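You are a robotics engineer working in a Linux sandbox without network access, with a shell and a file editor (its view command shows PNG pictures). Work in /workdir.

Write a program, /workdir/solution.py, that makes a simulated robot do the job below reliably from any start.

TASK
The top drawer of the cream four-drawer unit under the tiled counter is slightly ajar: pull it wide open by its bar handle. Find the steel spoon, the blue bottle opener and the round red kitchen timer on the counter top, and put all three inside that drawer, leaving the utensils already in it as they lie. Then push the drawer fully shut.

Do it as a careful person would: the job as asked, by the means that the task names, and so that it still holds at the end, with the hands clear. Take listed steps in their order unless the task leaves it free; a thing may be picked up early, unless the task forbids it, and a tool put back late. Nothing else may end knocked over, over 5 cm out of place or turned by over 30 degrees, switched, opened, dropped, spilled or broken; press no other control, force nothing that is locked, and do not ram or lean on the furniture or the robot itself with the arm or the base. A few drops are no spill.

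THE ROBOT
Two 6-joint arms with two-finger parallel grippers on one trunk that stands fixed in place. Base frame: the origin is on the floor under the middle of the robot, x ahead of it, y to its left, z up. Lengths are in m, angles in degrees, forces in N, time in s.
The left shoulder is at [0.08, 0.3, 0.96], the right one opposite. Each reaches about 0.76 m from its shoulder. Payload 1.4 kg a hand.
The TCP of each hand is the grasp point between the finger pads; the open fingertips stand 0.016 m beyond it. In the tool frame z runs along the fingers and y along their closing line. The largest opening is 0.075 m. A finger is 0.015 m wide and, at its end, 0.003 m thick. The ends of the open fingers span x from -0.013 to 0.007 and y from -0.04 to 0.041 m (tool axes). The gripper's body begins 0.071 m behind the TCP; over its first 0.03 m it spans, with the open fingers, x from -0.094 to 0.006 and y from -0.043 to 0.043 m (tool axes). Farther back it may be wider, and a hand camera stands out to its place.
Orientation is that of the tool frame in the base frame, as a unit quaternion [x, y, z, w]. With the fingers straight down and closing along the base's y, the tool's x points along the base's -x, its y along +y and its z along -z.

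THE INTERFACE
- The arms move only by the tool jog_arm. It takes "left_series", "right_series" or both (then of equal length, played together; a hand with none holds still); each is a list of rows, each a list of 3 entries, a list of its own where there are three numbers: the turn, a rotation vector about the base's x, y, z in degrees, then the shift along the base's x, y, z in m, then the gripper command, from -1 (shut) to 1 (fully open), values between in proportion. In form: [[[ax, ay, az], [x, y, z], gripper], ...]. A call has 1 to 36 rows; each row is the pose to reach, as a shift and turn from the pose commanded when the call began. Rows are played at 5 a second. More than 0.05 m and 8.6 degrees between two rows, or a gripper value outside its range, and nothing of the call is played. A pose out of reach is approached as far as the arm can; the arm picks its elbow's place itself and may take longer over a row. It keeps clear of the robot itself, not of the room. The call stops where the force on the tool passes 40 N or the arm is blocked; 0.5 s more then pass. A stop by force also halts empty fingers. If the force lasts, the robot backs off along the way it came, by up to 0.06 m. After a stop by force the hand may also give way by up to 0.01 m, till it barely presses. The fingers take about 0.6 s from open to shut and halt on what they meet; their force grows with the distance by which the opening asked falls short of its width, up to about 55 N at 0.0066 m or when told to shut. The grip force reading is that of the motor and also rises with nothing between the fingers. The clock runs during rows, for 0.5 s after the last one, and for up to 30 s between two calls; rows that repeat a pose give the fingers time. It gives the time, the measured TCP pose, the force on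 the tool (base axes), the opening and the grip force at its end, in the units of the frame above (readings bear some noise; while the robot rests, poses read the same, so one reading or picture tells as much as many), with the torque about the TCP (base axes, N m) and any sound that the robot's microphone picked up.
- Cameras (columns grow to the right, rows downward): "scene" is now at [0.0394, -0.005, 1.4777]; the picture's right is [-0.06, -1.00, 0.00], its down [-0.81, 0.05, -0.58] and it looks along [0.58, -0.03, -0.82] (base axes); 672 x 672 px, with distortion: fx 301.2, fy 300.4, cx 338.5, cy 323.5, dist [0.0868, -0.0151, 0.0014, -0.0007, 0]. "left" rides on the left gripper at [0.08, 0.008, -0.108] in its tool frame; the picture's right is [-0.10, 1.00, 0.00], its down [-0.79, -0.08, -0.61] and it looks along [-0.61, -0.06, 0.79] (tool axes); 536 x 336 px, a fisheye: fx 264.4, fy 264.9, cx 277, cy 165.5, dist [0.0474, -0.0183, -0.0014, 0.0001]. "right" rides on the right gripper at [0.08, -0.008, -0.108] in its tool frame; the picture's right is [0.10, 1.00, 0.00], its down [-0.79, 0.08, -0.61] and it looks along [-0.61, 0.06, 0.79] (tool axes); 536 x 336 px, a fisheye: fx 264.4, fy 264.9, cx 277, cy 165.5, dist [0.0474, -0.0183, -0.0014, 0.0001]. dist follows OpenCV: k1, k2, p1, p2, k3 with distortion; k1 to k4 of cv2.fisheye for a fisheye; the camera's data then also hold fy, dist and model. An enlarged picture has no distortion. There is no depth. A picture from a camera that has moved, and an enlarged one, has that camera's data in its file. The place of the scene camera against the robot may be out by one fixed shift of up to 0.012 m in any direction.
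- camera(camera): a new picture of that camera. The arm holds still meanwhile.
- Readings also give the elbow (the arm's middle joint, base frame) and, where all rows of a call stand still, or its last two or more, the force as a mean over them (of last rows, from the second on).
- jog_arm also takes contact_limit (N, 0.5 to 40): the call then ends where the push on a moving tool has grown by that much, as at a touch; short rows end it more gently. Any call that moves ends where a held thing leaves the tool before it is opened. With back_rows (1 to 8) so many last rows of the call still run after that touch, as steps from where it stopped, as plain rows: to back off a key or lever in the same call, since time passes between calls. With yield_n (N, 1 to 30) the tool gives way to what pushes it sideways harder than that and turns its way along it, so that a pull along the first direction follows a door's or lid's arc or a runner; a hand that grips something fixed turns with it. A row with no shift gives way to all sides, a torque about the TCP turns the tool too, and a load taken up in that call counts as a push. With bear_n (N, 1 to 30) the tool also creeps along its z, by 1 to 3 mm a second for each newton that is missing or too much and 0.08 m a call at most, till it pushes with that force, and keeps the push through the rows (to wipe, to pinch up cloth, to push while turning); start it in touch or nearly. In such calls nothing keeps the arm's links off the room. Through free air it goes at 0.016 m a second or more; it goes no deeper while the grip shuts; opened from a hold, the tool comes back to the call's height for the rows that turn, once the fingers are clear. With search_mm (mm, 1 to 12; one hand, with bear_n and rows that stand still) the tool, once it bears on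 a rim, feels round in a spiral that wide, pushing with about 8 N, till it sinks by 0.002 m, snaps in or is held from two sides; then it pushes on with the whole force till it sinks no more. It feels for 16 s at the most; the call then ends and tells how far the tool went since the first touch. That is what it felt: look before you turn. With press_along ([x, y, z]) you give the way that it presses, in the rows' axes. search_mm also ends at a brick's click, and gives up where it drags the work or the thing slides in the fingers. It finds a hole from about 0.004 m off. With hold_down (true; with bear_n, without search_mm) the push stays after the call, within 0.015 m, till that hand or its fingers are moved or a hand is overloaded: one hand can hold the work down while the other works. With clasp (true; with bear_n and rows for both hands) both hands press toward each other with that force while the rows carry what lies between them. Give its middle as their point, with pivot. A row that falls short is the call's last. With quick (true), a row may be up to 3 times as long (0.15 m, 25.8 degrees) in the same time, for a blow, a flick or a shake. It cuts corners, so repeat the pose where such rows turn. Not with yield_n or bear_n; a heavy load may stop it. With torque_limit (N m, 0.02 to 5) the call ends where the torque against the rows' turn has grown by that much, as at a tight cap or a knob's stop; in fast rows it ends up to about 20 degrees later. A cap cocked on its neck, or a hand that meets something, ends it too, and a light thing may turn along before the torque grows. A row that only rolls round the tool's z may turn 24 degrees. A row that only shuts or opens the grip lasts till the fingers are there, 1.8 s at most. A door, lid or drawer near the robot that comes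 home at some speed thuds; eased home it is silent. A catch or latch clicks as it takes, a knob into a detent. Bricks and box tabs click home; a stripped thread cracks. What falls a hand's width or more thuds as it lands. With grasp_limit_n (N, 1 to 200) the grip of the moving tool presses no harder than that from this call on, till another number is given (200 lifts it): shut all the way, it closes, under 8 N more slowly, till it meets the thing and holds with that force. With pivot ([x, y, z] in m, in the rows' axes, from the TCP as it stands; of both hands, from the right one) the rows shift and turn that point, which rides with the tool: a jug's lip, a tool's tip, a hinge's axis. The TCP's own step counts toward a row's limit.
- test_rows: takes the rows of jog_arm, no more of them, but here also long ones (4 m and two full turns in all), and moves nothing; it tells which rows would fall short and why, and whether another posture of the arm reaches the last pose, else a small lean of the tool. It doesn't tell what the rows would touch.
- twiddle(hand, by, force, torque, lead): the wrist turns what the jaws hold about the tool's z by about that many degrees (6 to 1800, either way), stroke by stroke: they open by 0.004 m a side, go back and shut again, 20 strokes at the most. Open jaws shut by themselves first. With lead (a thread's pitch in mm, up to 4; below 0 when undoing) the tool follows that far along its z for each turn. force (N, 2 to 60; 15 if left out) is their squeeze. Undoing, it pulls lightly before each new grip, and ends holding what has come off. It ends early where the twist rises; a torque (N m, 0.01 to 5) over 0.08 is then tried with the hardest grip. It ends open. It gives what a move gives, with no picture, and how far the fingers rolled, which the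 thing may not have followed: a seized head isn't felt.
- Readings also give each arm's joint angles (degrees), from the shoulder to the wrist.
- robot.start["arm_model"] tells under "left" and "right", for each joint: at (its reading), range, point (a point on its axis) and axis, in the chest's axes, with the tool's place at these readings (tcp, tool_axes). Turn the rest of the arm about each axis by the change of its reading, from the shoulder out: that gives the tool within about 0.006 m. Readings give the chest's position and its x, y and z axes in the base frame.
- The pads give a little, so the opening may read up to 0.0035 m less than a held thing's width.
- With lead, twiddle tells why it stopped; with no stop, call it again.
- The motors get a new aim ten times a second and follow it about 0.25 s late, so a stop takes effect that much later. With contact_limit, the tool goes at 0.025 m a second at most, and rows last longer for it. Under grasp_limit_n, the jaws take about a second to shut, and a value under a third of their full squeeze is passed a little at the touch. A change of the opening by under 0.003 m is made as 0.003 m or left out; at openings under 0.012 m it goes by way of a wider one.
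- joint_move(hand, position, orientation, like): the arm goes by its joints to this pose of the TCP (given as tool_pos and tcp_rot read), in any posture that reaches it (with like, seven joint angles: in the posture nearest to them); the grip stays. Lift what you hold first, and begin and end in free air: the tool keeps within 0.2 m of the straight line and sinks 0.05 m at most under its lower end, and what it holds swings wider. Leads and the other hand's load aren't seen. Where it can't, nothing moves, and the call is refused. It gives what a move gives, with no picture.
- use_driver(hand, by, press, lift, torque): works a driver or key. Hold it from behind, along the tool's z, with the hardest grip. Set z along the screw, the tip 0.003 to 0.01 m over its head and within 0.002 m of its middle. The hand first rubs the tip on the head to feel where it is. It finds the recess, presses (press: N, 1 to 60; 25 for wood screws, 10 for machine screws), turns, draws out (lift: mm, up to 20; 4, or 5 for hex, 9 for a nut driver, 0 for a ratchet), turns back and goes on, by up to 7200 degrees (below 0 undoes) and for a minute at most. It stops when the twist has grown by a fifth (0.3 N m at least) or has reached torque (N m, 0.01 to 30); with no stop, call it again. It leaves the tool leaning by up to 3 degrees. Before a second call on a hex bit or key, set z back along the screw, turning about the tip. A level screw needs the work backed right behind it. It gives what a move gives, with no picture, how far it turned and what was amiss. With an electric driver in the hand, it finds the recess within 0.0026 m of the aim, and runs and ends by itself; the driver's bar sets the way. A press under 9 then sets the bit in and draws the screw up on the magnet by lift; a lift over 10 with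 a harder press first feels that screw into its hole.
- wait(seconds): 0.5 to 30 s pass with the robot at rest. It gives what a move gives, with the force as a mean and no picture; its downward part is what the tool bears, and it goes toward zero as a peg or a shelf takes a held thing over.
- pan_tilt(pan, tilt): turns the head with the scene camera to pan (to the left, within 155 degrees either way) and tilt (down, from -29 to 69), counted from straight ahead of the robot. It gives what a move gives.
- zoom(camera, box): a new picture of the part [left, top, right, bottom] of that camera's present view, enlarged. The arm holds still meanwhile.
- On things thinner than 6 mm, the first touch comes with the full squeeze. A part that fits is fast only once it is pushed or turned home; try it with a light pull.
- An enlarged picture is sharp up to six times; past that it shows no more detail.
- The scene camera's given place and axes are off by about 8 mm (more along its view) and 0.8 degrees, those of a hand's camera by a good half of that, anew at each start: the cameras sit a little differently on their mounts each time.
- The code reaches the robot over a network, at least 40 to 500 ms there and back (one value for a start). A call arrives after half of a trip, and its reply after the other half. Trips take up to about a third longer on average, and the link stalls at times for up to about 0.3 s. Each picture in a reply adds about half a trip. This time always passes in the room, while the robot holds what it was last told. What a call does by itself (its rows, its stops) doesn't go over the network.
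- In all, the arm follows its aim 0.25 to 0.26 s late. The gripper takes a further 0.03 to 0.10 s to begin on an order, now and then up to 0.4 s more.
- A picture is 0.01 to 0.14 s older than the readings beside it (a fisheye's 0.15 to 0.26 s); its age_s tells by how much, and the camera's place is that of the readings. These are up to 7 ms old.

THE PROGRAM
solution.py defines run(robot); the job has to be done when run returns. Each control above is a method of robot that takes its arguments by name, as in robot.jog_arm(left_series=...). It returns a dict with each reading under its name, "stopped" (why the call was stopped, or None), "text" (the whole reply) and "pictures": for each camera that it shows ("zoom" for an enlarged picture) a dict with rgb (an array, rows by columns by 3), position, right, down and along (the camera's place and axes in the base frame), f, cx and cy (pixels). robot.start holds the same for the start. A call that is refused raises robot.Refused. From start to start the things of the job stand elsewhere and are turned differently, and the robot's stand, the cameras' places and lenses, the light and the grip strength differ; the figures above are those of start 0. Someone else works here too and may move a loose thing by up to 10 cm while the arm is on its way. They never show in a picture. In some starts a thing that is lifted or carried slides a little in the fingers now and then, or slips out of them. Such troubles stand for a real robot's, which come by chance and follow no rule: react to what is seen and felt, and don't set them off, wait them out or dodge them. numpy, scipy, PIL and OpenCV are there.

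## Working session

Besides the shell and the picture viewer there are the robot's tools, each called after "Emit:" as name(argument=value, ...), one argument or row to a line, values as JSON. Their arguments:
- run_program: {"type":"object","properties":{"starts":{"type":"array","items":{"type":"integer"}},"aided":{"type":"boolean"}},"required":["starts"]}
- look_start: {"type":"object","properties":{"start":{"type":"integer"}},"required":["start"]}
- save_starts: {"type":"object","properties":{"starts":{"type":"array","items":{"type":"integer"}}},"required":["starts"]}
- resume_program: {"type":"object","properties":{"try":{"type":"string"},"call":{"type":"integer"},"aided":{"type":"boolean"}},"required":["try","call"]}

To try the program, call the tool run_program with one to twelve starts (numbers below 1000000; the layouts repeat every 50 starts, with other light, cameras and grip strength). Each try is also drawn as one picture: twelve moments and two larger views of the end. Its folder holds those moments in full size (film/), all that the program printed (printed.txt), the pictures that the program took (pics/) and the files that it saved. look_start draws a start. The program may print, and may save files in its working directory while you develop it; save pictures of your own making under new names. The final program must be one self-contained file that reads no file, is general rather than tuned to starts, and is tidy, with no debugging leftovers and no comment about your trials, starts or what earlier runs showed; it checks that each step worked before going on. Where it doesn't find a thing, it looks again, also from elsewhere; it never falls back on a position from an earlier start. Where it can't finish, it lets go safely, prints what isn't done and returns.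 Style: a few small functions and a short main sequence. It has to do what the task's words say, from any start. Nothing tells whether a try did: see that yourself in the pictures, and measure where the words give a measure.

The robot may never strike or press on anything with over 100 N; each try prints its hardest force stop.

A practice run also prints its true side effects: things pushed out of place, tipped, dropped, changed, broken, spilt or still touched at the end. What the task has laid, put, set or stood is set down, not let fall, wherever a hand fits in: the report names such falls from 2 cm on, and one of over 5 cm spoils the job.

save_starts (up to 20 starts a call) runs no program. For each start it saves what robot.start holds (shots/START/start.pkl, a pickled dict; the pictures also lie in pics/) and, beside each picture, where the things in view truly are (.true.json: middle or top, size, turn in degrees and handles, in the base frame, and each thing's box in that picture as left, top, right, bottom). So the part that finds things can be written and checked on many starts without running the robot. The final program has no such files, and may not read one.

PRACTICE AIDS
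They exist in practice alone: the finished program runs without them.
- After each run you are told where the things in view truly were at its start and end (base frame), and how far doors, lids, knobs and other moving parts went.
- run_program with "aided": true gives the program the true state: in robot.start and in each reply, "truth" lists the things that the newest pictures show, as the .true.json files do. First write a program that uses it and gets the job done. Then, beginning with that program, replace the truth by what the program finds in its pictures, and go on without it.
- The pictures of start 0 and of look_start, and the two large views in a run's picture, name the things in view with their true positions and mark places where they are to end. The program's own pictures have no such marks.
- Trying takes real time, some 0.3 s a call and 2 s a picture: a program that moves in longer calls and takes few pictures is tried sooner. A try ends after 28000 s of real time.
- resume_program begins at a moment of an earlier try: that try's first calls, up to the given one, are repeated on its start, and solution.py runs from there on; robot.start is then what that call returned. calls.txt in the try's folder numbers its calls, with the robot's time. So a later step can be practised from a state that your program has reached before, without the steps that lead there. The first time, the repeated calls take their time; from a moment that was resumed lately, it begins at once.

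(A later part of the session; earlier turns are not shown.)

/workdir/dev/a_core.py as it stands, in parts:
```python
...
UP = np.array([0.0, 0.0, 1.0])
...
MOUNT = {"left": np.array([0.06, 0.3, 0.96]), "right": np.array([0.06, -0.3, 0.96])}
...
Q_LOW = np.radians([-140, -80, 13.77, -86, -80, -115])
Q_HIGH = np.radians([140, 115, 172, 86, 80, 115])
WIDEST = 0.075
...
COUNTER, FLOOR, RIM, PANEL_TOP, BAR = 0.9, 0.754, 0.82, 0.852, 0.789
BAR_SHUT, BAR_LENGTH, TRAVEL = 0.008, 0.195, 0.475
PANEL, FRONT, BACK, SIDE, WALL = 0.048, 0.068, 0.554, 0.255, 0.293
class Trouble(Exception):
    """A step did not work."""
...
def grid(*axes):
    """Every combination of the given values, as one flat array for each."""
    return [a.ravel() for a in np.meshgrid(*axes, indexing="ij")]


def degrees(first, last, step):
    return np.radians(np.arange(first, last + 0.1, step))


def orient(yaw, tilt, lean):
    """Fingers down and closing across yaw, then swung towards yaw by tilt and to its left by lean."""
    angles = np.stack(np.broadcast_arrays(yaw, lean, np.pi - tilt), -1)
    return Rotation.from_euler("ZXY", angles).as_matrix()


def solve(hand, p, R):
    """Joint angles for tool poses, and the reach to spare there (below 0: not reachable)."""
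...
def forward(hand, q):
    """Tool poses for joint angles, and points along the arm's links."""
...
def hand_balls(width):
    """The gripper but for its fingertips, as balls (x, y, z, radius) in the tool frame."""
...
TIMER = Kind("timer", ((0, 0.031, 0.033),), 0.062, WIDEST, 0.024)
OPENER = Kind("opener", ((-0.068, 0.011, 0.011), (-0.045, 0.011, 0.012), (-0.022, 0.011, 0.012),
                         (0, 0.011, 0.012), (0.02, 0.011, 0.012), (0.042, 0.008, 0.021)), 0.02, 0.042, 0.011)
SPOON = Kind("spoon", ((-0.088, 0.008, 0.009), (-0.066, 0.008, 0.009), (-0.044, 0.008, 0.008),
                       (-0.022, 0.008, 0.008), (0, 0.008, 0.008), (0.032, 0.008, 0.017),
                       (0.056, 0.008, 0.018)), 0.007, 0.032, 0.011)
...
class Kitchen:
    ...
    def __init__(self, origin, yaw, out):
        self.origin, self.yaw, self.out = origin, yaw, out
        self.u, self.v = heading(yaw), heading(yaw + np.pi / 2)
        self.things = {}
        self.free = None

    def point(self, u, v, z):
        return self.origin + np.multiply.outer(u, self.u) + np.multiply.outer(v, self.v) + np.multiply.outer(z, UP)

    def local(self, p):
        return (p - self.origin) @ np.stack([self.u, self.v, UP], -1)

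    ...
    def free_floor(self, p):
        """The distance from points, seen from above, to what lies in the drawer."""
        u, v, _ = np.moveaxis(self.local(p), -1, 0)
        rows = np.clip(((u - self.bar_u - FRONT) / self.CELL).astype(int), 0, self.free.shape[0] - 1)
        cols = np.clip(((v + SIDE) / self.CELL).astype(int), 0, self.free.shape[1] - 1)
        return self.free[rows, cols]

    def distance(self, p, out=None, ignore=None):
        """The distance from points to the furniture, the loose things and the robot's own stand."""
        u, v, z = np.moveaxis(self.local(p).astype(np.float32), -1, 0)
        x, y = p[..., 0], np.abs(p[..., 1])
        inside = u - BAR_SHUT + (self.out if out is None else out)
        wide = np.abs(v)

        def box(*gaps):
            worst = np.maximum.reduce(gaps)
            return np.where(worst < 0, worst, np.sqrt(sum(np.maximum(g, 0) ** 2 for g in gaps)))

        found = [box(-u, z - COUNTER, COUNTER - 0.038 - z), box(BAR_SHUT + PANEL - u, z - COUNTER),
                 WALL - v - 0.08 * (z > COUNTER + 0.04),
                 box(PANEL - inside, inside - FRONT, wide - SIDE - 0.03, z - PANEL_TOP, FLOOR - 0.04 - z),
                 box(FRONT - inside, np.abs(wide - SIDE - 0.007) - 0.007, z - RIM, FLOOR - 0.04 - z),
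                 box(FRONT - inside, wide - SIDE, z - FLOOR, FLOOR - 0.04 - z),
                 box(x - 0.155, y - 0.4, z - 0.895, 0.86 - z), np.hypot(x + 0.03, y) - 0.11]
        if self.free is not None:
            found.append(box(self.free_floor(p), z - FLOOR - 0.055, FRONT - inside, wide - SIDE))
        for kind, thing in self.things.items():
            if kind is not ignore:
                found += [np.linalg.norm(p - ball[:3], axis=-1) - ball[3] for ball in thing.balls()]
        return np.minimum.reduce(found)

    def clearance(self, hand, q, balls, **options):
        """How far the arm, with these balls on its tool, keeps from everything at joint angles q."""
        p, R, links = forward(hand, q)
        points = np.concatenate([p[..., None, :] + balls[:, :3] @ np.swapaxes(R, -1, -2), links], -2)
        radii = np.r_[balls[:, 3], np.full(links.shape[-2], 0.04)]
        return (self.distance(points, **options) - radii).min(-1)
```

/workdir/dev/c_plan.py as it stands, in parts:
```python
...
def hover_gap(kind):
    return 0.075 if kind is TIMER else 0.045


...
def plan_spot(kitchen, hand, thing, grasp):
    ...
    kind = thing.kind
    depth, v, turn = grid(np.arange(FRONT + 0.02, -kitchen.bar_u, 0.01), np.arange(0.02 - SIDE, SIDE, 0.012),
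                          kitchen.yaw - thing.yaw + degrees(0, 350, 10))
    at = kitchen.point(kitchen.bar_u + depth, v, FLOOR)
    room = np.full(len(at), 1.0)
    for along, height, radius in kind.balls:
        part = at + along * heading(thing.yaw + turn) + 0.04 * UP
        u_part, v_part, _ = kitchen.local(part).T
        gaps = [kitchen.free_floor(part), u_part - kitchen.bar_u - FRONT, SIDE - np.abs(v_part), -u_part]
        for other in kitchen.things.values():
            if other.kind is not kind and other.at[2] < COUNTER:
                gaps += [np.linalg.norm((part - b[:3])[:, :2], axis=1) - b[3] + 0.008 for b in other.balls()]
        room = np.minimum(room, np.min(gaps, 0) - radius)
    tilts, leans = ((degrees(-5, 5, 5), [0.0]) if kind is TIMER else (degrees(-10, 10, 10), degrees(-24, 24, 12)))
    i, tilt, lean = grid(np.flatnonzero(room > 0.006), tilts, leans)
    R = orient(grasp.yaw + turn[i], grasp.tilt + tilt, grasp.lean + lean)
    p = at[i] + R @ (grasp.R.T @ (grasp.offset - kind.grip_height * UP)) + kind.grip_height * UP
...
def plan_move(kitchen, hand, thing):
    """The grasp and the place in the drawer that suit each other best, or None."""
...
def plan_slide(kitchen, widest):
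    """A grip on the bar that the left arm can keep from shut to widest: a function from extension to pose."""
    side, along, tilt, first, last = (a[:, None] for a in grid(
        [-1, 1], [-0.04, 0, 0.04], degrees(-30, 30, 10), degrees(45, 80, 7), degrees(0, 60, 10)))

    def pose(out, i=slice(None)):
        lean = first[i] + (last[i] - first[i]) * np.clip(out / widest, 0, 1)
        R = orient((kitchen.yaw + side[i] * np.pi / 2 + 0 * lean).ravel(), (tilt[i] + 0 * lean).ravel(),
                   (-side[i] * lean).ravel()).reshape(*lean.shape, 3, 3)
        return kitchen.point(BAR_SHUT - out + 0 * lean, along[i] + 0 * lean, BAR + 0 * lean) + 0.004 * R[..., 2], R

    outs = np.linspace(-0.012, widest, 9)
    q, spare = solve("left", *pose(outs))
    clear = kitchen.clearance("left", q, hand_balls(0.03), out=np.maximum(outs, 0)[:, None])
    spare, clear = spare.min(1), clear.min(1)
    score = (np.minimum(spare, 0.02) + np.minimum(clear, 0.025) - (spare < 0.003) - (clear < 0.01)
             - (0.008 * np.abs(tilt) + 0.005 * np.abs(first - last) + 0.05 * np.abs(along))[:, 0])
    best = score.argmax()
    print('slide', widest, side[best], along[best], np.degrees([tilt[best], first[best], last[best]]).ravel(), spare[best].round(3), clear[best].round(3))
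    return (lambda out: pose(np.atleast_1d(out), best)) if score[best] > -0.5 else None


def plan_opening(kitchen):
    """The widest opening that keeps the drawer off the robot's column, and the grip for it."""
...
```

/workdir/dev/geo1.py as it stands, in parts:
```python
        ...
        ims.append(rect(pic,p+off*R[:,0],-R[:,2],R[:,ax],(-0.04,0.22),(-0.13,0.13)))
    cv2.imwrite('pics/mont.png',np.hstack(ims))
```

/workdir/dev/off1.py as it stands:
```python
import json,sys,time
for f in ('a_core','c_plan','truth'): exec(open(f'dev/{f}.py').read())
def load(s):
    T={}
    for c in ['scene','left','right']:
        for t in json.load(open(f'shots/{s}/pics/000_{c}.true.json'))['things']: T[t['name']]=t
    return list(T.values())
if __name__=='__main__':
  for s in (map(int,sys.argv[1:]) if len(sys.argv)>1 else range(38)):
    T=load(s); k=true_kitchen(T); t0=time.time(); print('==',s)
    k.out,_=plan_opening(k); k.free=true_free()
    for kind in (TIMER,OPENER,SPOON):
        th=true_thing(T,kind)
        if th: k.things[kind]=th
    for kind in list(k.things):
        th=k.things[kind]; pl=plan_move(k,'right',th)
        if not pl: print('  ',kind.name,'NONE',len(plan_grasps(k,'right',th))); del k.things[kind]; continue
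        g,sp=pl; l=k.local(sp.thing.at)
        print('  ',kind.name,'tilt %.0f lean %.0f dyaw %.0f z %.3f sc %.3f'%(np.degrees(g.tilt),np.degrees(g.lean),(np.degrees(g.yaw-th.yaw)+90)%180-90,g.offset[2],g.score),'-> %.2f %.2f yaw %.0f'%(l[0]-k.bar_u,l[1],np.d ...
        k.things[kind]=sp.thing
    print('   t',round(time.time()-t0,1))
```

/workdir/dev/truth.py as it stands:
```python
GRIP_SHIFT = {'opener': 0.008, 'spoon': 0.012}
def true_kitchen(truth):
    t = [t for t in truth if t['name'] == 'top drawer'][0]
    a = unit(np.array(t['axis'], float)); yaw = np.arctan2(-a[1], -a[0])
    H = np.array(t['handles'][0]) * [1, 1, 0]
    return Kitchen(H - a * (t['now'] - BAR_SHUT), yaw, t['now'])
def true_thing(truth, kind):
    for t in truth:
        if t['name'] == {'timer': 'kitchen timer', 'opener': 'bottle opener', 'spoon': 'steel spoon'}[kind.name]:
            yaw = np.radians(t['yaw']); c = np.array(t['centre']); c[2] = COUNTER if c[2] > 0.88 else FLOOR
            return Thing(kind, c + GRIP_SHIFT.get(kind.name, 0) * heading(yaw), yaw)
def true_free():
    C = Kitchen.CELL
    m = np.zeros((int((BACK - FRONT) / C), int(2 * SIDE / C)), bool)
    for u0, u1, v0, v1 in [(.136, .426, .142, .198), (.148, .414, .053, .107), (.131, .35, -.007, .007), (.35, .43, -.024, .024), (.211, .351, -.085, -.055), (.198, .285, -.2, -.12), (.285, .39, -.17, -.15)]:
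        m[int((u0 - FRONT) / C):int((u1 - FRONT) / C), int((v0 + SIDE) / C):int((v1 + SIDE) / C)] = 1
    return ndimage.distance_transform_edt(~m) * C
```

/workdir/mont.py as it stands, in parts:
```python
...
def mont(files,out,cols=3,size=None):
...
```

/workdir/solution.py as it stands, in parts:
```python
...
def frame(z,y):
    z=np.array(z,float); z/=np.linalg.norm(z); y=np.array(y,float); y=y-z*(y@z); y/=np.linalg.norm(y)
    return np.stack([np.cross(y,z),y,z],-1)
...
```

```bash
cd /workdir; python3 - <<'E'
import re
s=open('dev/a_core.py').read()
s=s.replace('''        self.free = None

''','''        self.free = None  # over the drawer's floor: the distance to anything, and to anything tall

''')
s=s.replace('''        return self.free[rows, cols]''','''        return np.moveaxis(self.free[rows, cols], -1, 0)''')
s=s.replace('''            found.append(box(self.free_floor(p), z - FLOOR - 0.055, FRONT - inside, wide - SIDE))''','''            found += [box(gap, z - FLOOR - height, FRONT - inside, wide - SIDE)
                      for gap, height in zip(self.free_floor(p), (0.026, 0.056))]''')
open('dev/a_core.py','w').write(s)
s=open('dev/c_plan.py').read()
s=s.replace("gaps = [kitchen.free_floor(part), ","gaps = [kitchen.free_floor(part)[0], ")
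s=s.replace("outs = np.linspace(-0.012, widest, 9)","outs = np.linspace(kitchen.out - 0.01, widest, 9)")
s=s.replace("out=np.maximum(outs, 0)[:, None])","out=outs[:, None])")
s=s.replace("from shut to widest","from where it is to widest")
s=s.replace("    print('slide', widest","    if score[best] > -0.5: print('slide', round(widest,3)")
s=s.replace("degrees(0, 60, 10)))","degrees(-10, 60, 10)))")
s+='''

def plan_push(kitchen):
    """The arm, and its pose, that best presses the shut drawer's front with its fingertips."""
    side, along, tilt, lean = grid([-1, 1], [-0.22, -0.17, 0.17], degrees(-40, 40, 10), degrees(50, 85, 7))
    R = orient(kitchen.yaw + side * np.pi / 2, tilt, -side * lean)
    p = kitchen.point(BAR_SHUT + PANEL + 0.005, along, BAR) - 0.016 * R[..., 2]
    plans = []
    for hand in MOUNT:
        q, spare = solve(hand, p, R)
        spare = np.minimum(spare, solve(hand, p - 0.09 * kitchen.u, R)[1])
        clear = kitchen.clearance(hand, q, hand_balls(0), out=0)
        score = np.minimum(spare, 0.04) + 2 * np.minimum(clear, 0.02) + 0.03 * (R[..., 2] @ kitchen.u)
        best = score.argmax()
        print('push', hand, side[best], along[best], np.degrees([tilt[best], lean[best]]), spare[best].round(3), clear[best].round(3), score[best].round(3))
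        plans.append((score[best], hand, p[best], R[best]))
    return max(plans, key=lambda plan: plan[0])[1:]


def plan_route(kitchen, hand, start, goal, balls, held=None):
    """Joint angles to pass on the way. A held thing is kept level, low and over the counter or the drawer."""
    def cost(vias):
        ends = np.broadcast_to(np.stack([start, goal]), (len(vias), 2, 6))
        way = np.concatenate([ends[:, :1], vias, ends[:, 1:]], 1)
        q = way[:, :-1, None] + np.linspace(0.1, 1, 7)[:, None] * np.diff(way, axis=1)[:, :, None]
        clear = kitchen.clearance(hand, q, balls, ignore=held)
        p, R, _ = forward(hand, q)
        steps = np.linalg.norm(np.diff(p.reshape(len(p), -1, 3), axis=1, prepend=p[:, :1, 0]), axis=-1)
        each = 600 * np.maximum(0.03 - clear, 0) ** 2 + 40 * np.maximum(0.008 - clear, 0)
        if held:
            u, v, z = np.moveaxis(kitchen.local(p), -1, 0)
            beside = np.maximum(np.abs(v) - SIDE + 0.05, kitchen.bar_u + FRONT + 0.04 - u)
            each += 8 * np.clip(np.minimum(beside, 0.05 - u), 0, 0.1) + 1.5 * np.maximum(z - COUNTER, 0)
            each += 2 * np.linalg.norm(R[..., 2, :] - forward(hand, start)[1][2], axis=-1) ** 2
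        each = each.reshape(steps.shape) * (steps + 0.01) / 0.3
        return each.sum(1) + 0.03 * np.linalg.norm(np.diff(way, axis=1), axis=-1).sum(1), clear.min((1, 2))

    rng = np.random.default_rng(0)
    best = start + np.array([[0.25], [0.5], [0.75]]) * (goal - start)
    if not held and cost(best[None])[1][0] > 0.03:
        return [goal]
    for spread in np.geomspace(0.5, 0.05, 12):
        noise = rng.normal(size=(120, 3, 6)) * rng.integers(0, 2, (120, 3, 1)) + rng.normal(size=(120, 1, 6))
        vias = np.clip(best + spread * rng.uniform(0, 1, (120, 1, 1)) * noise, Q_LOW + 0.1, Q_HIGH - 0.02)
        vias[0] = best
        costs, clear = cost(vias)
        best, clearest = vias[costs.argmin()], clear[costs.argmin()]
    print('route', hand, held and held.name, costs.min().round(3), clearest.round(3))
    return [*best, goal]
'''
open('dev/c_plan.py','w').write(s)
s=open('dev/truth.py').read()
s=s.replace("[(.136, .426, .142, .198), (.148, .414, .053, .107),","[(.136, .27, .158, .182), (.27, .426, .142, .198), (.148, .31, .072, .088), (.31, .414, .053, .107),")
s=s.replace("(.211, .351, -.085, -.055)","(.211, .3, -.075, -.065), (.3, .351, -.085, -.055)")
s=s.replace("    return ndimage.distance_transform_edt(~m) * C","    tall = ndimage.binary_opening(m, np.ones((17, 17)))\n    return np.stack([ndimage.distance_transform_edt(~a) * C for a in (m, tall)], -1)")
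open('dev/truth.py','w').write(s)
s=open('dev/off1.py').read()
s=s.replace("    k.out,_=plan_opening(k);","    plan_push(k); k.out,_=plan_opening(k);")
open('dev/off1.py','w').write(s)
E
python3 dev/off1.py > /tmp/o.txt; grep -c . /tmp/o.txt; python3 - <<'E'
import re
t=open('/tmp/o.txt').read().split('== ')[1:]
for b in t:
    L=b.strip().split('\n'); 
    print(L[0], L[3][6:], '|', ' | '.join(re.sub(r' dyaw \S+| z \S+| sc \S+|, [-\d.]+, [-\d.]+, [-\d.]+\]','',l.strip()) for l in L[4:-1]))
print(t[3]); print(t[2]); print(t[20])
E
```

```text
301
0 0.46 [1] [0.] [ 0. 66. 60.] 0.027 0.038 | timer tilt 44 lean 0 -> 0.15 -0.07 yaw 260 [0.027, 0.013 | opener tilt 35 lean -20 -> 0.13 -0.18 yaw 280 [0.016, 0.016 | spoon tilt 25 lean -10 -> 0.42 -0.16 yaw 270 [0.016, 0.005
1 0.46 [1] [0.] [ 0. 66. 60.] 0.027 0.038 | timer tilt 48 lean 0 -> 0.15 -0.07 yaw 330 [0.027, 0.012 | opener tilt 20 lean 10 -> 0.13 -0.16 yaw 90 [0.012, 0.016 | spoon tilt 25 lean -10 -> 0.42 -0.16 yaw 270 [0.016, 0.005
2 0.415 [-1] [0.] [ 0. 45. 10.] 0.035 0.01 | timer tilt 64 lean 0 -> 0.15 -0.17 yaw 10 [0.019, 0.003 | opener tilt 55 lean 30 -> 0.12 0.08 yaw 80 [0.013, 0.013 | spoon tilt 45 lean 10 -> 0.25 -0.03 yaw 180 [0.006, 0.007
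3 0.46 [1] [0.] [20. 66. 60.] 0.021 0.039 | timer tilt 48 lean 0 -> 0.15 -0.07 yaw 40 [0.027, 0.012 | opener tilt 20 lean 20 -> 0.13 -0.16 yaw 80 [0.01, 0.019 | spoon tilt 25 lean -15 -> 0.36 -0.21 yaw 10 [0.015, 0.003
4 0.46 [1] [0.] [ 0. 66. 60.] 0.027 0.038 | timer tilt 48 lean 0 -> 0.15 -0.07 yaw 160 [0.027, 0.012 | opener tilt 35 lean 15 -> 0.12 -0.18 yaw 280 [0.018, 0.016 | spoon tilt 25 lean 0 -> 0.42 -0.16 yaw 270 [0.016, 0.005
5 0.46 [1] [0.] [ 0. 66. 60.] 0.027 0.038 | timer tilt 40 lean 0 -> 0.15 -0.07 yaw 70 [0.027, 0.013 | opener tilt 30 lean 10 -> 0.12 -0.18 yaw 280 [0.018, 0.015 | spoon tilt 10 lean 15 -> 0.34 -0.10 yaw 0 [0.008, 0.009
6 0.46 [1] [0.] [20. 66. 60.] 0.021 0.039 | timer tilt 48 lean 0 -> 0.15 -0.07 yaw 60 [0.027, 0.012 | opener tilt 45 lean -10 -> 0.13 -0.16 yaw 100 [0.014, 0.013 | spoon tilt 40 lean -10 -> 0.36 -0.21 yaw 10 [0.015, 0.005
7 0.46 [1] [0.] [ 0. 59. 60.] 0.038 0.031 | opener tilt 20 lean -10 -> 0.15 -0.11 yaw 260 [0.031, 0.018 | spoon tilt 20 lean -10 -> 0.11 -0.07 yaw 270 [0.015, 0.013
8 0.46 [1] [0.] [ 0. 59. 60.] 0.038 0.031 | timer tilt 16 lean 0 -> 0.13 -0.16 yaw 200 [0.027, 0.016 | opener tilt 20 lean 15 -> 0.15 -0.08 yaw 110 [0.012, 0.021 | spoon tilt -10 lean 5 -> 0.32 -0.21 yaw 10 [0.01, 0.012
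9 0.46 [1] [0.] [ 0. 66. 60.] 0.027 0.038 | timer tilt 44 lean 0 -> 0.15 -0.07 yaw 250 [0.027, 0.013 | opener tilt 35 lean -20 -> 0.13 -0.18 yaw 280 [0.016, 0.016
10 0.46 [1] [0.] [30. 66. 60.] 0.023 0.038 | timer NONE 0 | opener tilt 40 lean -15 -> 0.14 -0.18 yaw 270 [0.017, 0.018 | spoon tilt 35 lean 0 -> 0.42 -0.17 yaw 260 [0.007, 0.009
11 0.46 [1] [0.] [ 0. 59. 60.] 0.038 0.031 | timer tilt 28 lean 0 -> 0.16 -0.09 yaw 20 [0.02, 0.017 | opener tilt 35 lean 10 -> 0.12 -0.18 yaw 280 [0.018, 0.016 | spoon tilt 10 lean 0 -> 0.41 -0.11 yaw 100 [0.018, 0.017
12 0.46 [1] [0.] [ 0. 66. 60.] 0.027 0.038 | timer tilt 48 lean 0 -> 0.15 -0.07 yaw 90 [0.027, 0.012 | opener tilt 35 lean 10 -> 0.12 -0.18 yaw 280 [0.018, 0.016 | spoon tilt 35 lean -10 -> 0.36 -0.21 yaw 10 [0.015, 0.008
13 0.46 [1] [0.] [10. 59. 60.] 0.022 0.038 | timer tilt 36 lean 0 -> 0.15 -0.07 yaw 210 [0.027, 0.012 | opener tilt 20 lean 15 -> 0.12 -0.16 yaw 90 [0.013, 0.017 | spoon tilt 20 lean -10 -> 0.36 -0.21 yaw 10 [0.015, 0.011
14 0.46 [1] [0.] [ 0. 66. 60.] 0.027 0.038 | timer tilt 48 lean 0 -> 0.15 -0.07 yaw 200 [0.027, 0.012 | opener tilt 20 lean 25 -> 0.12 -0.16 yaw 90 [0.013, 0.017 | spoon tilt 25 lean -10 -> 0.42 -0.16 yaw 270 [0.016, 0.005
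15 0.46 [1] [-0.04] [ 0. 66. 60.] 0.02 0.038 | timer NONE 0 | opener tilt 20 lean -20 -> 0.14 -0.18 yaw 250 [0.02, 0.017 | spoon tilt 45 lean -5 -> 0.42 -0.16 yaw 270 [0.016, 0.007
16 0.46 [1] [0.] [ 0. 52. 50.] 0.023 0.035 | timer tilt 28 lean 0 -> 0.15 -0.09 yaw 110 [0.028, 0.017 | opener tilt 25 lean 15 -> 0.12 -0.18 yaw 280 [0.009, 0.018 | spoon tilt 15 lean 0 -> 0.41 -0.11 yaw 100 [0.018, 0.016
17 0.46 [1] [0.] [20. 66. 60.] 0.021 0.039 | timer tilt 48 lean 0 -> 0.15 -0.07 yaw 150 [0.027, 0.012 | opener tilt 30 lean 20 -> 0.11 -0.18 yaw 280 [0.017, 0.018 | spoon tilt 30 lean 5 -> 0.17 -0.17 yaw 260 [0.007, 0.014
18 0.46 [1] [0.] [ 0. 59. 60.] 0.038 0.038 | timer tilt 24 lean 0 -> 0.16 -0.16 yaw 190 [0.009, 0.019 | opener tilt 25 lean 0 -> 0.11 -0.08 yaw 270 [0.013, 0.015 | spoon tilt 20 lean 0 -> 0.41 -0.11 yaw 100 [0.018, 0.014
19 0.46 [1] [0.] [20. 66. 60.] 0.021 0.039 | timer tilt 44 lean 0 -> 0.15 -0.07 yaw 200 [0.027, 0.013 | opener tilt 20 lean 5 -> 0.13 -0.16 yaw 90 [0.012, 0.016 | spoon tilt 30 lean -5 -> 0.36 -0.21 yaw 10 [0.015, 0.004
20 0.415 [1] [0.04] [ 0. 45. 40.] 0.026 0.031 | timer tilt 28 lean 0 -> 0.15 -0.09 yaw 130 [0.028, 0.018 | spoon tilt 20 lean 0 -> 0.16 0.04 yaw 180 [0.016, 0.011
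21 0.46 [1] [0.] [ 0. 59. 60.] 0.038 0.031 | timer tilt 36 lean 0 -> 0.15 -0.07 yaw 160 [0.027, 0.012 | opener tilt 10 lean 0 -> 0.40 -0.11 yaw 110 [0.011, 0.017 | spoon tilt 0 lean -10 -> 0.34 -0.21 yaw 10 [0.013, 0.013
22 0.46 [1] [0.] [10. 59. 60.] 0.022 0.038 | timer tilt 20 lean 0 -> 0.12 -0.16 yaw 50 [0.017, 0.017 | opener tilt 25 lean -25 -> 0.16 -0.03 yaw 350 [0.009, 0.018 | spoon tilt 25 lean 0 -> 0.36 -0.21 yaw 10 [0.015, 0.011
23 0.46 [1] [0.] [ 0. 66. 60.] 0.027 0.038 | timer tilt 48 lean 0 -> 0.15 -0.07 yaw 320 [0.027, 0.012 | opener tilt 25 lean 10 -> 0.12 -0.16 yaw 90 [0.013, 0.013 | spoon tilt 10 lean 0 -> 0.34 -0.21 yaw 10 [0.013, 0.003
24 0.46 [1] [0.] [20. 66. 60.] 0.021 0.039 | timer tilt 48 lean 0 -> 0.15 -0.07 yaw 150 [0.027, 0.012 | opener tilt 15 lean 15 -> 0.12 -0.16 yaw 80 [0.013, 0.016 | spoon tilt 25 lean 5 -> 0.16 -0.17 yaw 250 [0.009, 0.011
25 0.46 [1] [0.] [20. 66. 60.] 0.021 0.039 | timer tilt 44 lean 0 -> 0.15 -0.07 yaw 30 [0.027, 0.013 | opener tilt 35 lean -10 -> 0.15 -0.18 yaw 250 [0.014, 0.016 | spoon tilt 30 lean -5 -> 0.36 -0.21 yaw 10 [0.015, 0.004
26 0.46 [1] [-0.04] [ 0. 66. 60.] 0.02 0.038 | timer tilt 48 lean 0 -> 0.12 -0.15 yaw 280 [0.017, 0.006 | opener tilt 30 lean 5 -> 0.42 -0.16 yaw 100 [0.011, 0.003 | spoon NONE 2656
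27 0.46 [1] [0.] [ 0. 59. 60.] 0.038 0.031 | timer tilt 20 lean 0 -> 0.12 -0.15 yaw 120 [0.017, 0.018 | opener tilt 20 lean 10 -> 0.15 -0.08 yaw 300 [0.01, 0.017 | spoon tilt 10 lean -10 -> 0.41 -0.13 yaw 280 [0.007, 0.011
28 0.46 [1] [0.] [ 0. 59. 60.] 0.038 0.031 | timer tilt 36 lean 0 -> 0.15 -0.07 yaw 130 [0.027, 0.012 | opener tilt 30 lean -10 -> 0.12 -0.18 yaw 280 [0.018, 0.018 | spoon tilt 10 lean 0 -> 0.41 -0.11 yaw 100 [0.018, 0.017
29 0.46 [1] [0.] [ 0. 59. 60.] 0.038 0.038 | timer tilt 24 lean 0 -> 0.16 -0.16 yaw 110 [0.009, 0.017 | opener tilt 45 lean 0 -> 0.12 -0.08 yaw 90 [0.007, 0.013 | spoon tilt 20 lean -5 -> 0.40 -0.10 yaw 110 [0.008, 0.018
30 0.46 [1] [-0.04] [ 0. 66. 60.] 0.02 0.038 | timer tilt 36 lean 0 -> 0.35 -0.21 yaw 40 [0.009, 0.011 | opener tilt 35 lean 30 -> 0.13 -0.16 yaw 90 [0.013, 0.019 | spoon tilt 35 lean 0 -> 0.17 -0.16 yaw 260 [0.01, 0.007
31 0.46 [1] [0.] [ 0. 66. 60.] 0.027 0.038 | timer tilt 48 lean 0 -> 0.15 -0.07 yaw 300 [0.027, 0.012 | opener tilt 25 lean -10 -> 0.12 -0.18 yaw 280 [0.018, 0.018 | spoon tilt 40 lean -10 -> 0.36 -0.21 yaw 10 [0.015, 0.005
32 0.415 [-1] [0.] [ 0. 45. 10.] 0.035 0.01 | timer tilt 60 lean 0 -> 0.15 -0.17 yaw 90 [0.019, 0.003 | opener tilt 50 lean -10 -> 0.12 0.08 yaw 80 [0.013, 0.007 | spoon tilt 55 lean 0 -> 0.24 -0.03 yaw 180 [0.006, 0.007
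33 0.46 [1] [0.] [ 0. 59. 60.] 0.038 0.031 | timer tilt 40 lean 0 -> 0.15 -0.07 yaw 220 [0.027, 0.012 | opener tilt 10 lean 5 -> 0.13 -0.16 yaw 80 [0.01, 0.016 | spoon tilt 15 lean -5 -> 0.42 -0.13 yaw 280 [0.006, 0.012
34 0.46 [1] [0.] [ 0. 59. 60.] 0.038 0.031 | timer tilt 28 lean 0 -> 0.16 -0.09 yaw 20 [0.02, 0.017 | opener tilt 10 lean -5 -> 0.41 -0.11 yaw 100 [0.014, 0.018 | spoon tilt 30 lean -5 -> 0.13 -0.17 yaw 280 [0.007, 0.018
35 0.46 [1] [0.] [ 0. 59. 60.] 0.038 0.031 | timer tilt 40 lean 0 -> 0.15 -0.07 yaw 220 [0.027, 0.013 | opener tilt 20 lean 10 -> 0.13 -0.16 yaw 90 [0.012, 0.016 | spoon tilt 10 lean 0 -> 0.41 -0.11 yaw 100 [0.018, 0.017
36 0.46 [1] [0.] [ 0. 73. 40.] 0.023 0.032 | timer tilt 32 lean 0 -> 0.15 -0.08 yaw 170 [0.031, 0.022 | opener tilt 25 lean -30 -> 0.41 -0.10 yaw 100 [0.014, 0.023 | spoon tilt 25 lean 10 -> 0.12 -0.18 yaw 280 [0.007, 0.017
37 0.415 [-1] [0.] [ 0. 45. 10.] 0.035 0.01 | timer tilt 48 lean 0 -> 0.15 -0.07 yaw 300 [0.027, 0.013 | opener NONE 0 | spoon tilt 45 lean -20 -> 0.13 -0.16 yaw 290 [0.018, 0.015
3
push left -1 -0.22 [10. 78.] 0.02 0.014 0.078
push right 1 -0.17 [30. 85.] 0.041 0.013 0.091
slide 0.46 [1] [0.] [20. 66. 60.] 0.021 0.039
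   timer tilt 48 lean 0 dyaw 57 z 0.024 sc 0.024 -> 0.15 -0.07 yaw 40 [0.027, 0.012, 0.03, 0.0, 0.0]
   opener tilt 20 lean 20 dyaw 0 z 0.023 sc 0.025 -> 0.13 -0.16 yaw 80 [0.01, 0.019, 0.02, 0.0, -12.0]
   spoon tilt 25 lean -15 dyaw 0 z 0.019 sc 0.026 -> 0.36 -0.21 yaw 10 [0.015, 0.003, 0.006, 0.0, 12.0]
   t 1.9

2
push left -1 -0.17 [ 0. 78.] 0.042 0.014 0.098
push right 1 -0.22 [ 0. 78.] 0.047 0.014 0.098
slide 0.415 [-1] [0.] [ 0. 45. 10.] 0.035 0.01
   timer tilt 64 lean 0 dyaw 75 z 0.024 sc 0.019 -> 0.15 -0.17 yaw 10 [0.019, 0.003, 0.06, 0.0, 0.0]
   opener tilt 55 lean 30 dyaw 0 z 0.021 sc 0.005 -> 0.12 0.08 yaw 80 [0.013, 0.013, 0.023, -10.0, -12.0]
   spoon tilt 45 lean 10 dyaw 0 z 0.016 sc 0.024 -> 0.25 -0.03 yaw 180 [0.006, 0.007, 0.036, 0.0, 0.0]
   t 1.8

20
push left -1 -0.17 [ 0. 78.] 0.041 0.014 0.098
push right 1 -0.22 [10. 78.] 0.011 0.014 0.069
slide 0.415 [1] [0.04] [ 0. 45. 40.] 0.026 0.031
   timer tilt 28 lean 0 dyaw 50 z 0.024 sc 0.029 -> 0.15 -0.09 yaw 130 [0.028, 0.018, 0.043, 0.0, 0.0]
   spoon tilt 20 lean 0 dyaw 0 z 0.016 sc 0.030 -> 0.16 0.04 yaw 180 [0.016, 0.011, 0.017, 0.0, -12.0]
   t 1.1
```

```bash
cd /workdir; cat > dev/d_arm.py <<'E'

# ---------------------------------------------------------------- moving

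class Arm:
    def __init__(self, robot, hand):
        self.robot, self.hand, self.state = robot, hand, robot.start
        self.opening = WIDEST

    @property
    def p(self):
        return np.array(self.state[self.hand + "_tool_pos"])

    @property
    def R(self):
        return Rotation.from_quat(self.state[self.hand + "_tcp_rot"]).as_matrix()

    @property
    def q(self):
        return solve(self.hand, self.p, self.R)[0]

    @property
    def width(self):
        return self.state[self.hand + "_width"]

    @property
    def force(self):
        return np.array(self.state[self.hand + "_contact_force"])

    def play(self, places, turns, **limits):
        """Pass through these tool poses; returns why it was stopped, or None."""
        p, R = self.p, self.R
        for i in range(0, len(places), 36):
            poses = list(zip(places[i:i + 36], turns[i:i + 36]))
            rows = [[Rotation.from_matrix(S @ R.T).as_rotvec(degrees=True).tolist(), (s - p).tolist(),
                     2 * self.opening / WIDEST - 1] for s, S in poses]
            self.state = self.robot.jog_arm(**{self.hand + "_series": rows}, **limits)
            if self.state["stopped"]:
                return self.state["stopped"]
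            p, R = poses[-1]
        return None

    def line(self, p, R=None, step=0.025, **limits):
        turn = np.zeros(3) if R is None else Rotation.from_matrix(R @ self.R.T).as_rotvec()
        count = int(max(np.linalg.norm(p - self.p) / step, np.linalg.norm(turn) / 0.1)) + 1
        share = np.arange(1, count + 1)[:, None] / count
        return self.play(self.p + share * (p - self.p), Rotation.from_rotvec(share * turn).as_matrix() @ self.R,
                         **limits)

    def settle(self, p, R, within=0.002):
        """Go to a pose close by, making up for the soft joints."""
        for _ in range(4):
            if np.linalg.norm(p - self.p) < within or self.line(p, R):
                return

    def follow(self, way, step=0.035):
        """Swing through these joint angles; returns why it was stopped, or None."""
        way = np.array([self.q, *way])
        fine = np.concatenate([np.linspace(a, b, 200) for a, b in zip(way, way[1:])])
        p, R, _ = forward(self.hand, fine)
        turns = Rotation.from_matrix(R[1:] @ np.swapaxes(R[:-1], 1, 2)).magnitude()
        rows = np.cumsum(np.maximum(np.linalg.norm(np.diff(p, axis=0), axis=1) / step, turns / 0.12))
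        picks = np.minimum(np.searchsorted(rows, np.linspace(0, rows[-1], int(rows[-1]) + 2)[1:]) + 1, len(p) - 1)
        return self.play(p[picks], R[picks])

    def travel(self, kitchen, goal):
        stopped = self.follow(plan_route(kitchen, self.hand, self.q, goal, hand_balls(self.opening)))
        if stopped:
            raise Trouble(f"the {self.hand} arm was stopped on its way: {stopped}")

    def grip(self, opening, **limits):
        self.opening = float(np.clip(opening, 0, WIDEST))
        return self.play([self.p], [self.R], **limits)

    def look(self):
        return self.robot.camera(camera=self.hand)["pictures"][self.hand]

    @property
    def folded(self):
        return np.radians([0 if self.hand == "left" else -60, -40, 120, 70, 0, 0])

    def fold(self):
        """From the starting pose: rise over the counter's height, then draw back out of the view."""
        self.line(self.p + [-0.01, 0, 0.07])
        self.follow([np.r_[self.q[0], self.folded[1:]], self.folded])

E
cat > dev/b_cam.py <<'E'

# ---------------------------------------------------------------- pictures

def project(pic, points):
    """Pixels (column, row) of points in the base frame."""
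    d = points - pic["position"]
    x, y, z = d @ pic["right"], d @ pic["down"], d @ pic["along"]
    k = pic.get("dist")
    if pic.get("model") == "fisheye":
        angle = np.arctan2(np.hypot(x, y), z)
        scale = angle * np.polyval([*k[3::-1], 1], angle ** 2) / (np.hypot(x, y) + 1e-12)
    else:
        z = np.maximum(z, 1e-3)
        scale = (1 if k is None else np.polyval([k[1], k[0], 1], np.minimum((x * x + y * y) / z ** 2, 3))) / z
    return np.stack([pic["cx"] + pic["f"] * x * scale, pic["cy"] + pic.get("fy", pic["f"]) * y * scale], -1)


def enlarge(robot, view, points):
    """An enlarged picture of the part of the scene camera's view that holds these points."""
    pixels = project(view, points)
    size = view["rgb"].shape[0]
    half = min(np.ptp(pixels, axis=0).max() / 2 + 4, size / 2)
    middle = np.clip((pixels.min(0) + pixels.max(0)) / 2, half, size - half)
    return robot.zoom(camera="scene", box=[int(a) for a in (*(middle - half), *(middle + half))])["pictures"]["zoom"]

E
cat > dev/exp4.py <<'E'
import pickle
LOG=[]
def log(tag,pic,**kw):
    LOG.append(dict(tag=tag,pic=pic,truth=LAST[0],**kw))
LAST=[None]
class Spy:
    def __init__(s,robot): s._r=robot; s.start=robot.start; s.Refused=robot.Refused
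    def __getattr__(s,n):
        f=getattr(s._r,n)
        def g(**kw):
            r=f(**kw)
            if r.get('truth'): LAST[0]=r['truth']
            return r
        return g
def job(robot):
    L,Rr=Arm(robot,'left'),Arm(robot,'right')
    robot.pan_tilt(pan=-8,tilt=52)
    L.fold(); Rr.fold()
    view=robot.camera(camera='scene')['pictures']['scene']; log('scene',view); T=LAST[0]
    k=true_kitchen(T)
    for kind in (TIMER,OPENER,SPOON): k.things[kind]=true_thing(T,kind)
    log('front',enlarge(robot,view,k.point(*grid([-0.1,0.02],[-0.32,0.32],[0.76,0.9]))))
    log('counter',enlarge(robot,view,k.point(*grid([-0.01,0.33],[-0.68,-0.05],[0.9]))))
    widest,slide=plan_opening(k)
    p,R=slide(k.out); p,R=p[0],R[0]
    L.opening=0.045
    L.travel(k,solve('left',p-0.06*R[:,2],R)[0]); L.settle(p-0.06*R[:,2],R)
    log('bar1',L.look(),p=L.p,R=L.R,w=L.width)
    L.settle(p-0.03*R[:,2],R)
    log('bar2',L.look(),p=L.p,R=L.R,w=L.width)
    print('bar in',L.line(p,R,contact_limit=12),(L.p-p)@R)
    L.grip(0); print('bar width',L.width,(L.p-p)@R)
    log('bar3',L.look(),p=L.p,R=L.R,w=L.width)
    P,Rs=slide(np.arange(k.out+0.005,widest,0.015)); P=P+(L.p-p)
    print('pull',L.play(P,Rs),k.local(L.p)-k.local(P[-1]),L.force,L.width)
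    k.out=BAR_SHUT-k.local(L.p-0.004*L.R[:,2])[0]; held=(L.p,L.R)
    L.grip(0.035); L.line(L.p-0.04*L.R[:,2]); L.travel(k,L.folded)
    log('drawer',enlarge(robot,view,k.point(*grid([k.bar_u,0.0],[-0.3,0.3],[0.754,0.85]))),out=k.out)
    print('out',k.out,[t['now'] for t in LAST[0] if t['name']=='top drawer'])
    k.free=true_free()
    for kind in (TIMER,OPENER,SPOON):
        th=k.things[kind]; pl=plan_move(k,'right',th)
        if not pl: print(kind.name,'NO PLAN'); continue
        g,sp=pl; R=g.R; p=th.at+g.offset; z=R[:,2]
        print(kind.name,'tilt,lean',np.degrees([g.tilt,g.lean]).round(),np.round(sp.dbg,3))
        Rr.opening=kind.opening
        h=p-hover_gap(kind)*z
        Rr.travel(k,solve('right',h,R)[0]); Rr.settle(h,R)
        log('h1'+kind.name,Rr.look(),p=Rr.p,R=Rr.R,w=Rr.width)
        t2=true_thing(LAST[0],kind)
        if t2 is not None and np.linalg.norm(t2.at-th.at)>0.01: print('MOVED',t2.at-th.at); k.things[kind]=t2; Rr.travel(k,Rr.folded); continue
        Rr.settle(h+0.02*z,R)
        log('h2'+kind.name,Rr.look(),p=Rr.p,R=Rr.R,w=Rr.width)
        f0=Rr.force
        st=Rr.line(p+(0 if kind is TIMER else 0.012)*z,R,step=0.004,contact_limit=8)
        print('  down',st,((Rr.p-p)@R).round(4),f0,Rr.force)
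        log('h3'+kind.name,Rr.look(),p=Rr.p,R=Rr.R,w=Rr.width)
        if st and kind is TIMER: Rr.line(h,R); Rr.travel(k,Rr.folded); continue
        Rr.grip(0); print('  width',Rr.width,((Rr.p-p)@R).round(4),Rr.force); zg=Rr.p[2]-p[2]
        st=Rr.line(Rr.p+0.02*UP-0.02*z); print('  lift',st,Rr.width)
        log('h4'+kind.name,Rr.look(),p=Rr.p,R=Rr.R,w=Rr.width)
        if Rr.width<0.002: Rr.travel(k,Rr.folded); continue
        balls=np.r_[hand_balls(kind.width),np.c_[(th.balls()[:,:3]-p)@R,th.balls()[:,3]]]
        st=Rr.follow(plan_route(k,'right',Rr.q,solve('right',sp.p+0.06*UP,sp.R)[0],balls,kind),step=0.025); print('  carry',st,Rr.width)
        if st: print(Rr.state['text'][:600]); Rr.grip(kind.opening); Rr.travel(k,Rr.folded); continue
        Rr.settle(sp.p+0.025*UP,sp.R); f0=Rr.force
        st=Rr.line(sp.p-0.02*UP,sp.R,step=0.004,contact_limit=8); print('  set',st,(Rr.p-sp.p).round(4),'zg',round(zg,4),f0,Rr.force)
        log('h5'+kind.name,Rr.look(),p=Rr.p,R=Rr.R,w=Rr.width)
        Rr.grip(kind.width+0.014); Rr.line(Rr.p+0.09*UP); k.things[kind]=sp.thing
        Rr.travel(k,Rr.folded)
        log('drawer',enlarge(robot,view,k.point(*grid([k.bar_u,0.0],[-0.3,0.3],[0.754,0.85]))),out=k.out)
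        t2=true_thing(LAST[0],kind); print('  lies',t2 and (t2.at-sp.thing.at).round(4))
    p,R=held; L.opening=0.04
    L.travel(k,solve('left',p-0.04*R[:,2],R)[0]); L.settle(p-0.03*R[:,2],R); L.line(p,R,contact_limit=12); L.grip(0); print('bar width',L.width)
    P,Rs=slide(np.arange(k.out,0.045,-0.012)); P=P+(L.p-P[0]); k.things={}; k.free=None
    print('push',L.play(P,Rs),L.force); k.out=0.05
    L.grip(0.035); L.line(L.p-0.05*L.R[:,2]); 
    hand,p,R=plan_push(k); A=L if hand=='left' else Rr
    if A is Rr: L.travel(k,L.folded)
    A.opening=0; A.travel(k,solve(hand,p-0.08*k.u,R)[0]); A.settle(p-0.07*k.u,R); f0=A.force
    st=A.line(p+0.02*k.u,R,step=0.005,contact_limit=22); print('shut',st,k.local(A.p)-k.local(p),f0,A.force)
    A.line(p-0.07*k.u,R); k.out=0; A.travel(k,A.folded)
    log('shut',enlarge(robot,view,k.point(*grid([-0.1,0.02],[-0.32,0.32],[0.76,0.9]))))
def run(robot):
    try: job(Spy(robot))
    finally: pickle.dump(LOG,open('log.pkl','wb'))
E
sed -i "s/^        print('push', hand.*$//" dev/c_plan.py
cat dev/a_core.py dev/b_cam.py dev/c_plan.py dev/d_arm.py dev/truth.py dev/exp4.py > solution.py
```

```text
(no output)
```

Emit:
run_program(
  starts=[0],
  aided=true,
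)

```text
start 0: the program ran to its end; ended at 133 s after 81 calls; force stops 0; side effects: none; picture: runs/008_start0/film.png
truly, at the start (base frame, m): top drawer middle [0.86, -0.097, 0.772], slid to 0.05 (shut 0.0, open 0.475); bottle opener middle [0.69, -0.284, 0.912], turned -129.0 degrees; steel spoon middle [0.462, -0.368, 0.908], turned 135.0 degrees; kitchen timer middle [0.543, -0.201, 0.917], turned -128.0 degrees; dial middle [0.543, -0.201, 0.948], turned to 0.0 degrees (shut 0.0, open 355.0); hand towel middle [0.52, 0.588, 1.116], its own corners [[0.406, 0.678, 0.989], [0.609, 0.481, 0.992], [0.626, 0.504, 0.995], [0.43, 0.696, 0.999]], 7% lying open; left cupboard door middle [0.38, -0.367, 0.506], turned to 0.0 degrees (shut 0.0, open 108.0); blender lid middle [0.499, -0.64, 0.922], turned -135.0 degrees
truly, at the end (base frame, m): top drawer middle [0.896, -0.132, 0.772], slid to 0.0 (shut 0.0, open 0.475); bottle opener middle [0.69, -0.284, 0.912], turned -129.0 degrees; kitchen timer middle [0.543, -0.201, 0.917], turned -128.0 degrees; hand towel middle [0.52, 0.588, 1.116], its own corners [[0.406, 0.678, 0.989], [0.609, 0.481, 0.992], [0.626, 0.504, 0.995], [0.43, 0.696, 0.999]], 7% lying open; blender lid middle [0.499, -0.64, 0.922], turned -135.0 degrees
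truly, parts that move: top drawer slides from 0 (shut) to 475 (open) mm: 50 at the start, 0 to 441.1 on the way, 0 at the end; dial turns from 0 (shut) to 355 (open) degrees: 0 at the start, 0 to 0 on the way, 0 at the end; left cupboard door turns from 0 (shut) to 108 (open) degrees: 0 at the start, 0 to 0 on the way, 0 at the end; second drawer slides from 0 (shut) to 475 (open) mm: 0 at the start, 0 to 0 on the way, 0 at the end; kitchen scale tare button slides from 0 (shut) to 2 (open) mm: -0 at the start, -0 to -0 on the way, -0 at the end; third drawer slides from 0 (shut) to 475 (open) mm: 0 at the start, 0 to 0 on the way, 0 at the end
slide 0.46 [1] [0.] [ 0. 66. 60.] 0.027 0.038
bar in stopped in row 1 (left hand): the force on the tool changed by as much as was asked; the commanded pose now lies on the row's line, as far along as the tool got [ 0.00190919  0.0074681  -0.02554698]
bar width 0.0113 [ 0.00176777  0.00149849 -0.0254858 ]
pull None [0.00689218 0.00035355 0.00971972] [ 5.9 -4.2  0.1] 0.0107
out 0.46197705562723446 [0.4411]
timer tilt,lean [20.  0.] [0.009 0.018 0.036 0.    0.   ]
route right None 0.068 0.029
  down stopped in row 11 (right hand): the force on the tool changed by as much as was asked; the commanded pose now lies on the row's line, as far along as the tool got [ 0.0012 -0.0002 -0.0178] [6.  0.9 2.4] [-0.2 -0.4 -0.9]
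route right None 0.072 0.021
opener tilt,lean [ 35. -20.] [ 0.03   0.016  0.058  0.    12.   ]
  down stopped in row 2 (right hand): the force on the tool changed by as much as was asked; the commanded pose now lies on the row's line, as far along as the tool got [ 0.001  -0.0004 -0.0236] [-2.9  0.5  1.1] [ 1.1 -0.6 -0.3]
  width 0.0 [ 0.0013 -0.0001 -0.0239] [-5.3 -0.6 -2.1]
  lift None 0.0
route right None 0.079 0.021
spoon tilt,lean [20. 10.] [0.019 0.016 0.018 0.    0.   ]
  down stopped in row 10 (right hand): the force on the tool changed by as much as was asked; the commanded pose now lies on the row's line, as far along as the tool got [ 0.0015 -0.0002 -0.0035] [-1.2  0.2  2.2] [-0.3  0.4  0.4]
  width 0.0078 [ 0.0016 -0.0001 -0.0034] [-0.7  0.1  0. ]
  lift None 0.0078
route right spoon 0.526 0.018
  carry None 0.0078
  set stopped in row 8 (right hand): the force on the tool changed by as much as was asked; the commanded pose now lies on the row's line, as far along as the tool got [0.0016 0.0029 0.009 ] zg 0.0026 [-6.  -7.8  0.2] [-4.6 -6.2  0.3]
route right None 0.093 0.021
  lies [ 0.0081 -0.0033  0.    ]
bar width 0.0
push None [-13.    5.1   2.9]
shut stopped in row 14 (left hand): the force on the tool changed by as much as was asked; the commanded pose now lies on the row's line, as far along as the tool got [-0.01706322 -0.000837    0.00417341] [-2.3  2.3 -0.2] [ 2.3  0.7 -1. ]
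```

```bash
cd /workdir; cat > dev/show.py <<'E'
import sys,pickle,glob,re
for f in ('a_core','b_cam','truth'): exec(open(f'dev/{f}.py').read())
def tile(ims,cols,out='pics/mont.png'):
    h=max(m.shape[0] for m in ims); w=max(m.shape[1] for m in ims)
    W=np.zeros((h*((len(ims)+cols-1)//cols),w*cols,3),'u1')
    for i,m in enumerate(ims): W[h*(i//cols):h*(i//cols)+m.shape[0],w*(i%cols):w*(i%cols)+m.shape[1]]=m if m.ndim==3 else m[...,None]
    cv2.imwrite(out,W[...,::-1])
def label(im,t): 
    im=np.ascontiguousarray(im); cv2.putText(im,t,(3,14),0,0.5,(255,255,0)); return im
if __name__=='__main__':
    ims=[]
    for d in sys.argv[3:]:
      for e in pickle.load(open(glob.glob(f'runs/{d}*/log.pkl')[0],'rb')):
        if re.match(sys.argv[1],e['tag']):
            im=e['pic']['rgb'].copy()
            if e.get('truth'):
              for t in e['truth']:
                c=t.get('centre')
                if t['name']=='top drawer': c=t['handles'][0]
                if c and t['name'] in ('top drawer','dial','bottle opener','steel spoon'):
                    x,y=project(e['pic'],np.array(c)); cv2.circle(im,(int(x),int(y)),3,(0,255,0),-1)
            ims.append(label(im,d+' '+e['tag']))
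    tile(ims,int(sys.argv[2]))
E
python3 dev/show.py 'bar|h' 4 008
```

```text
(no output)
```

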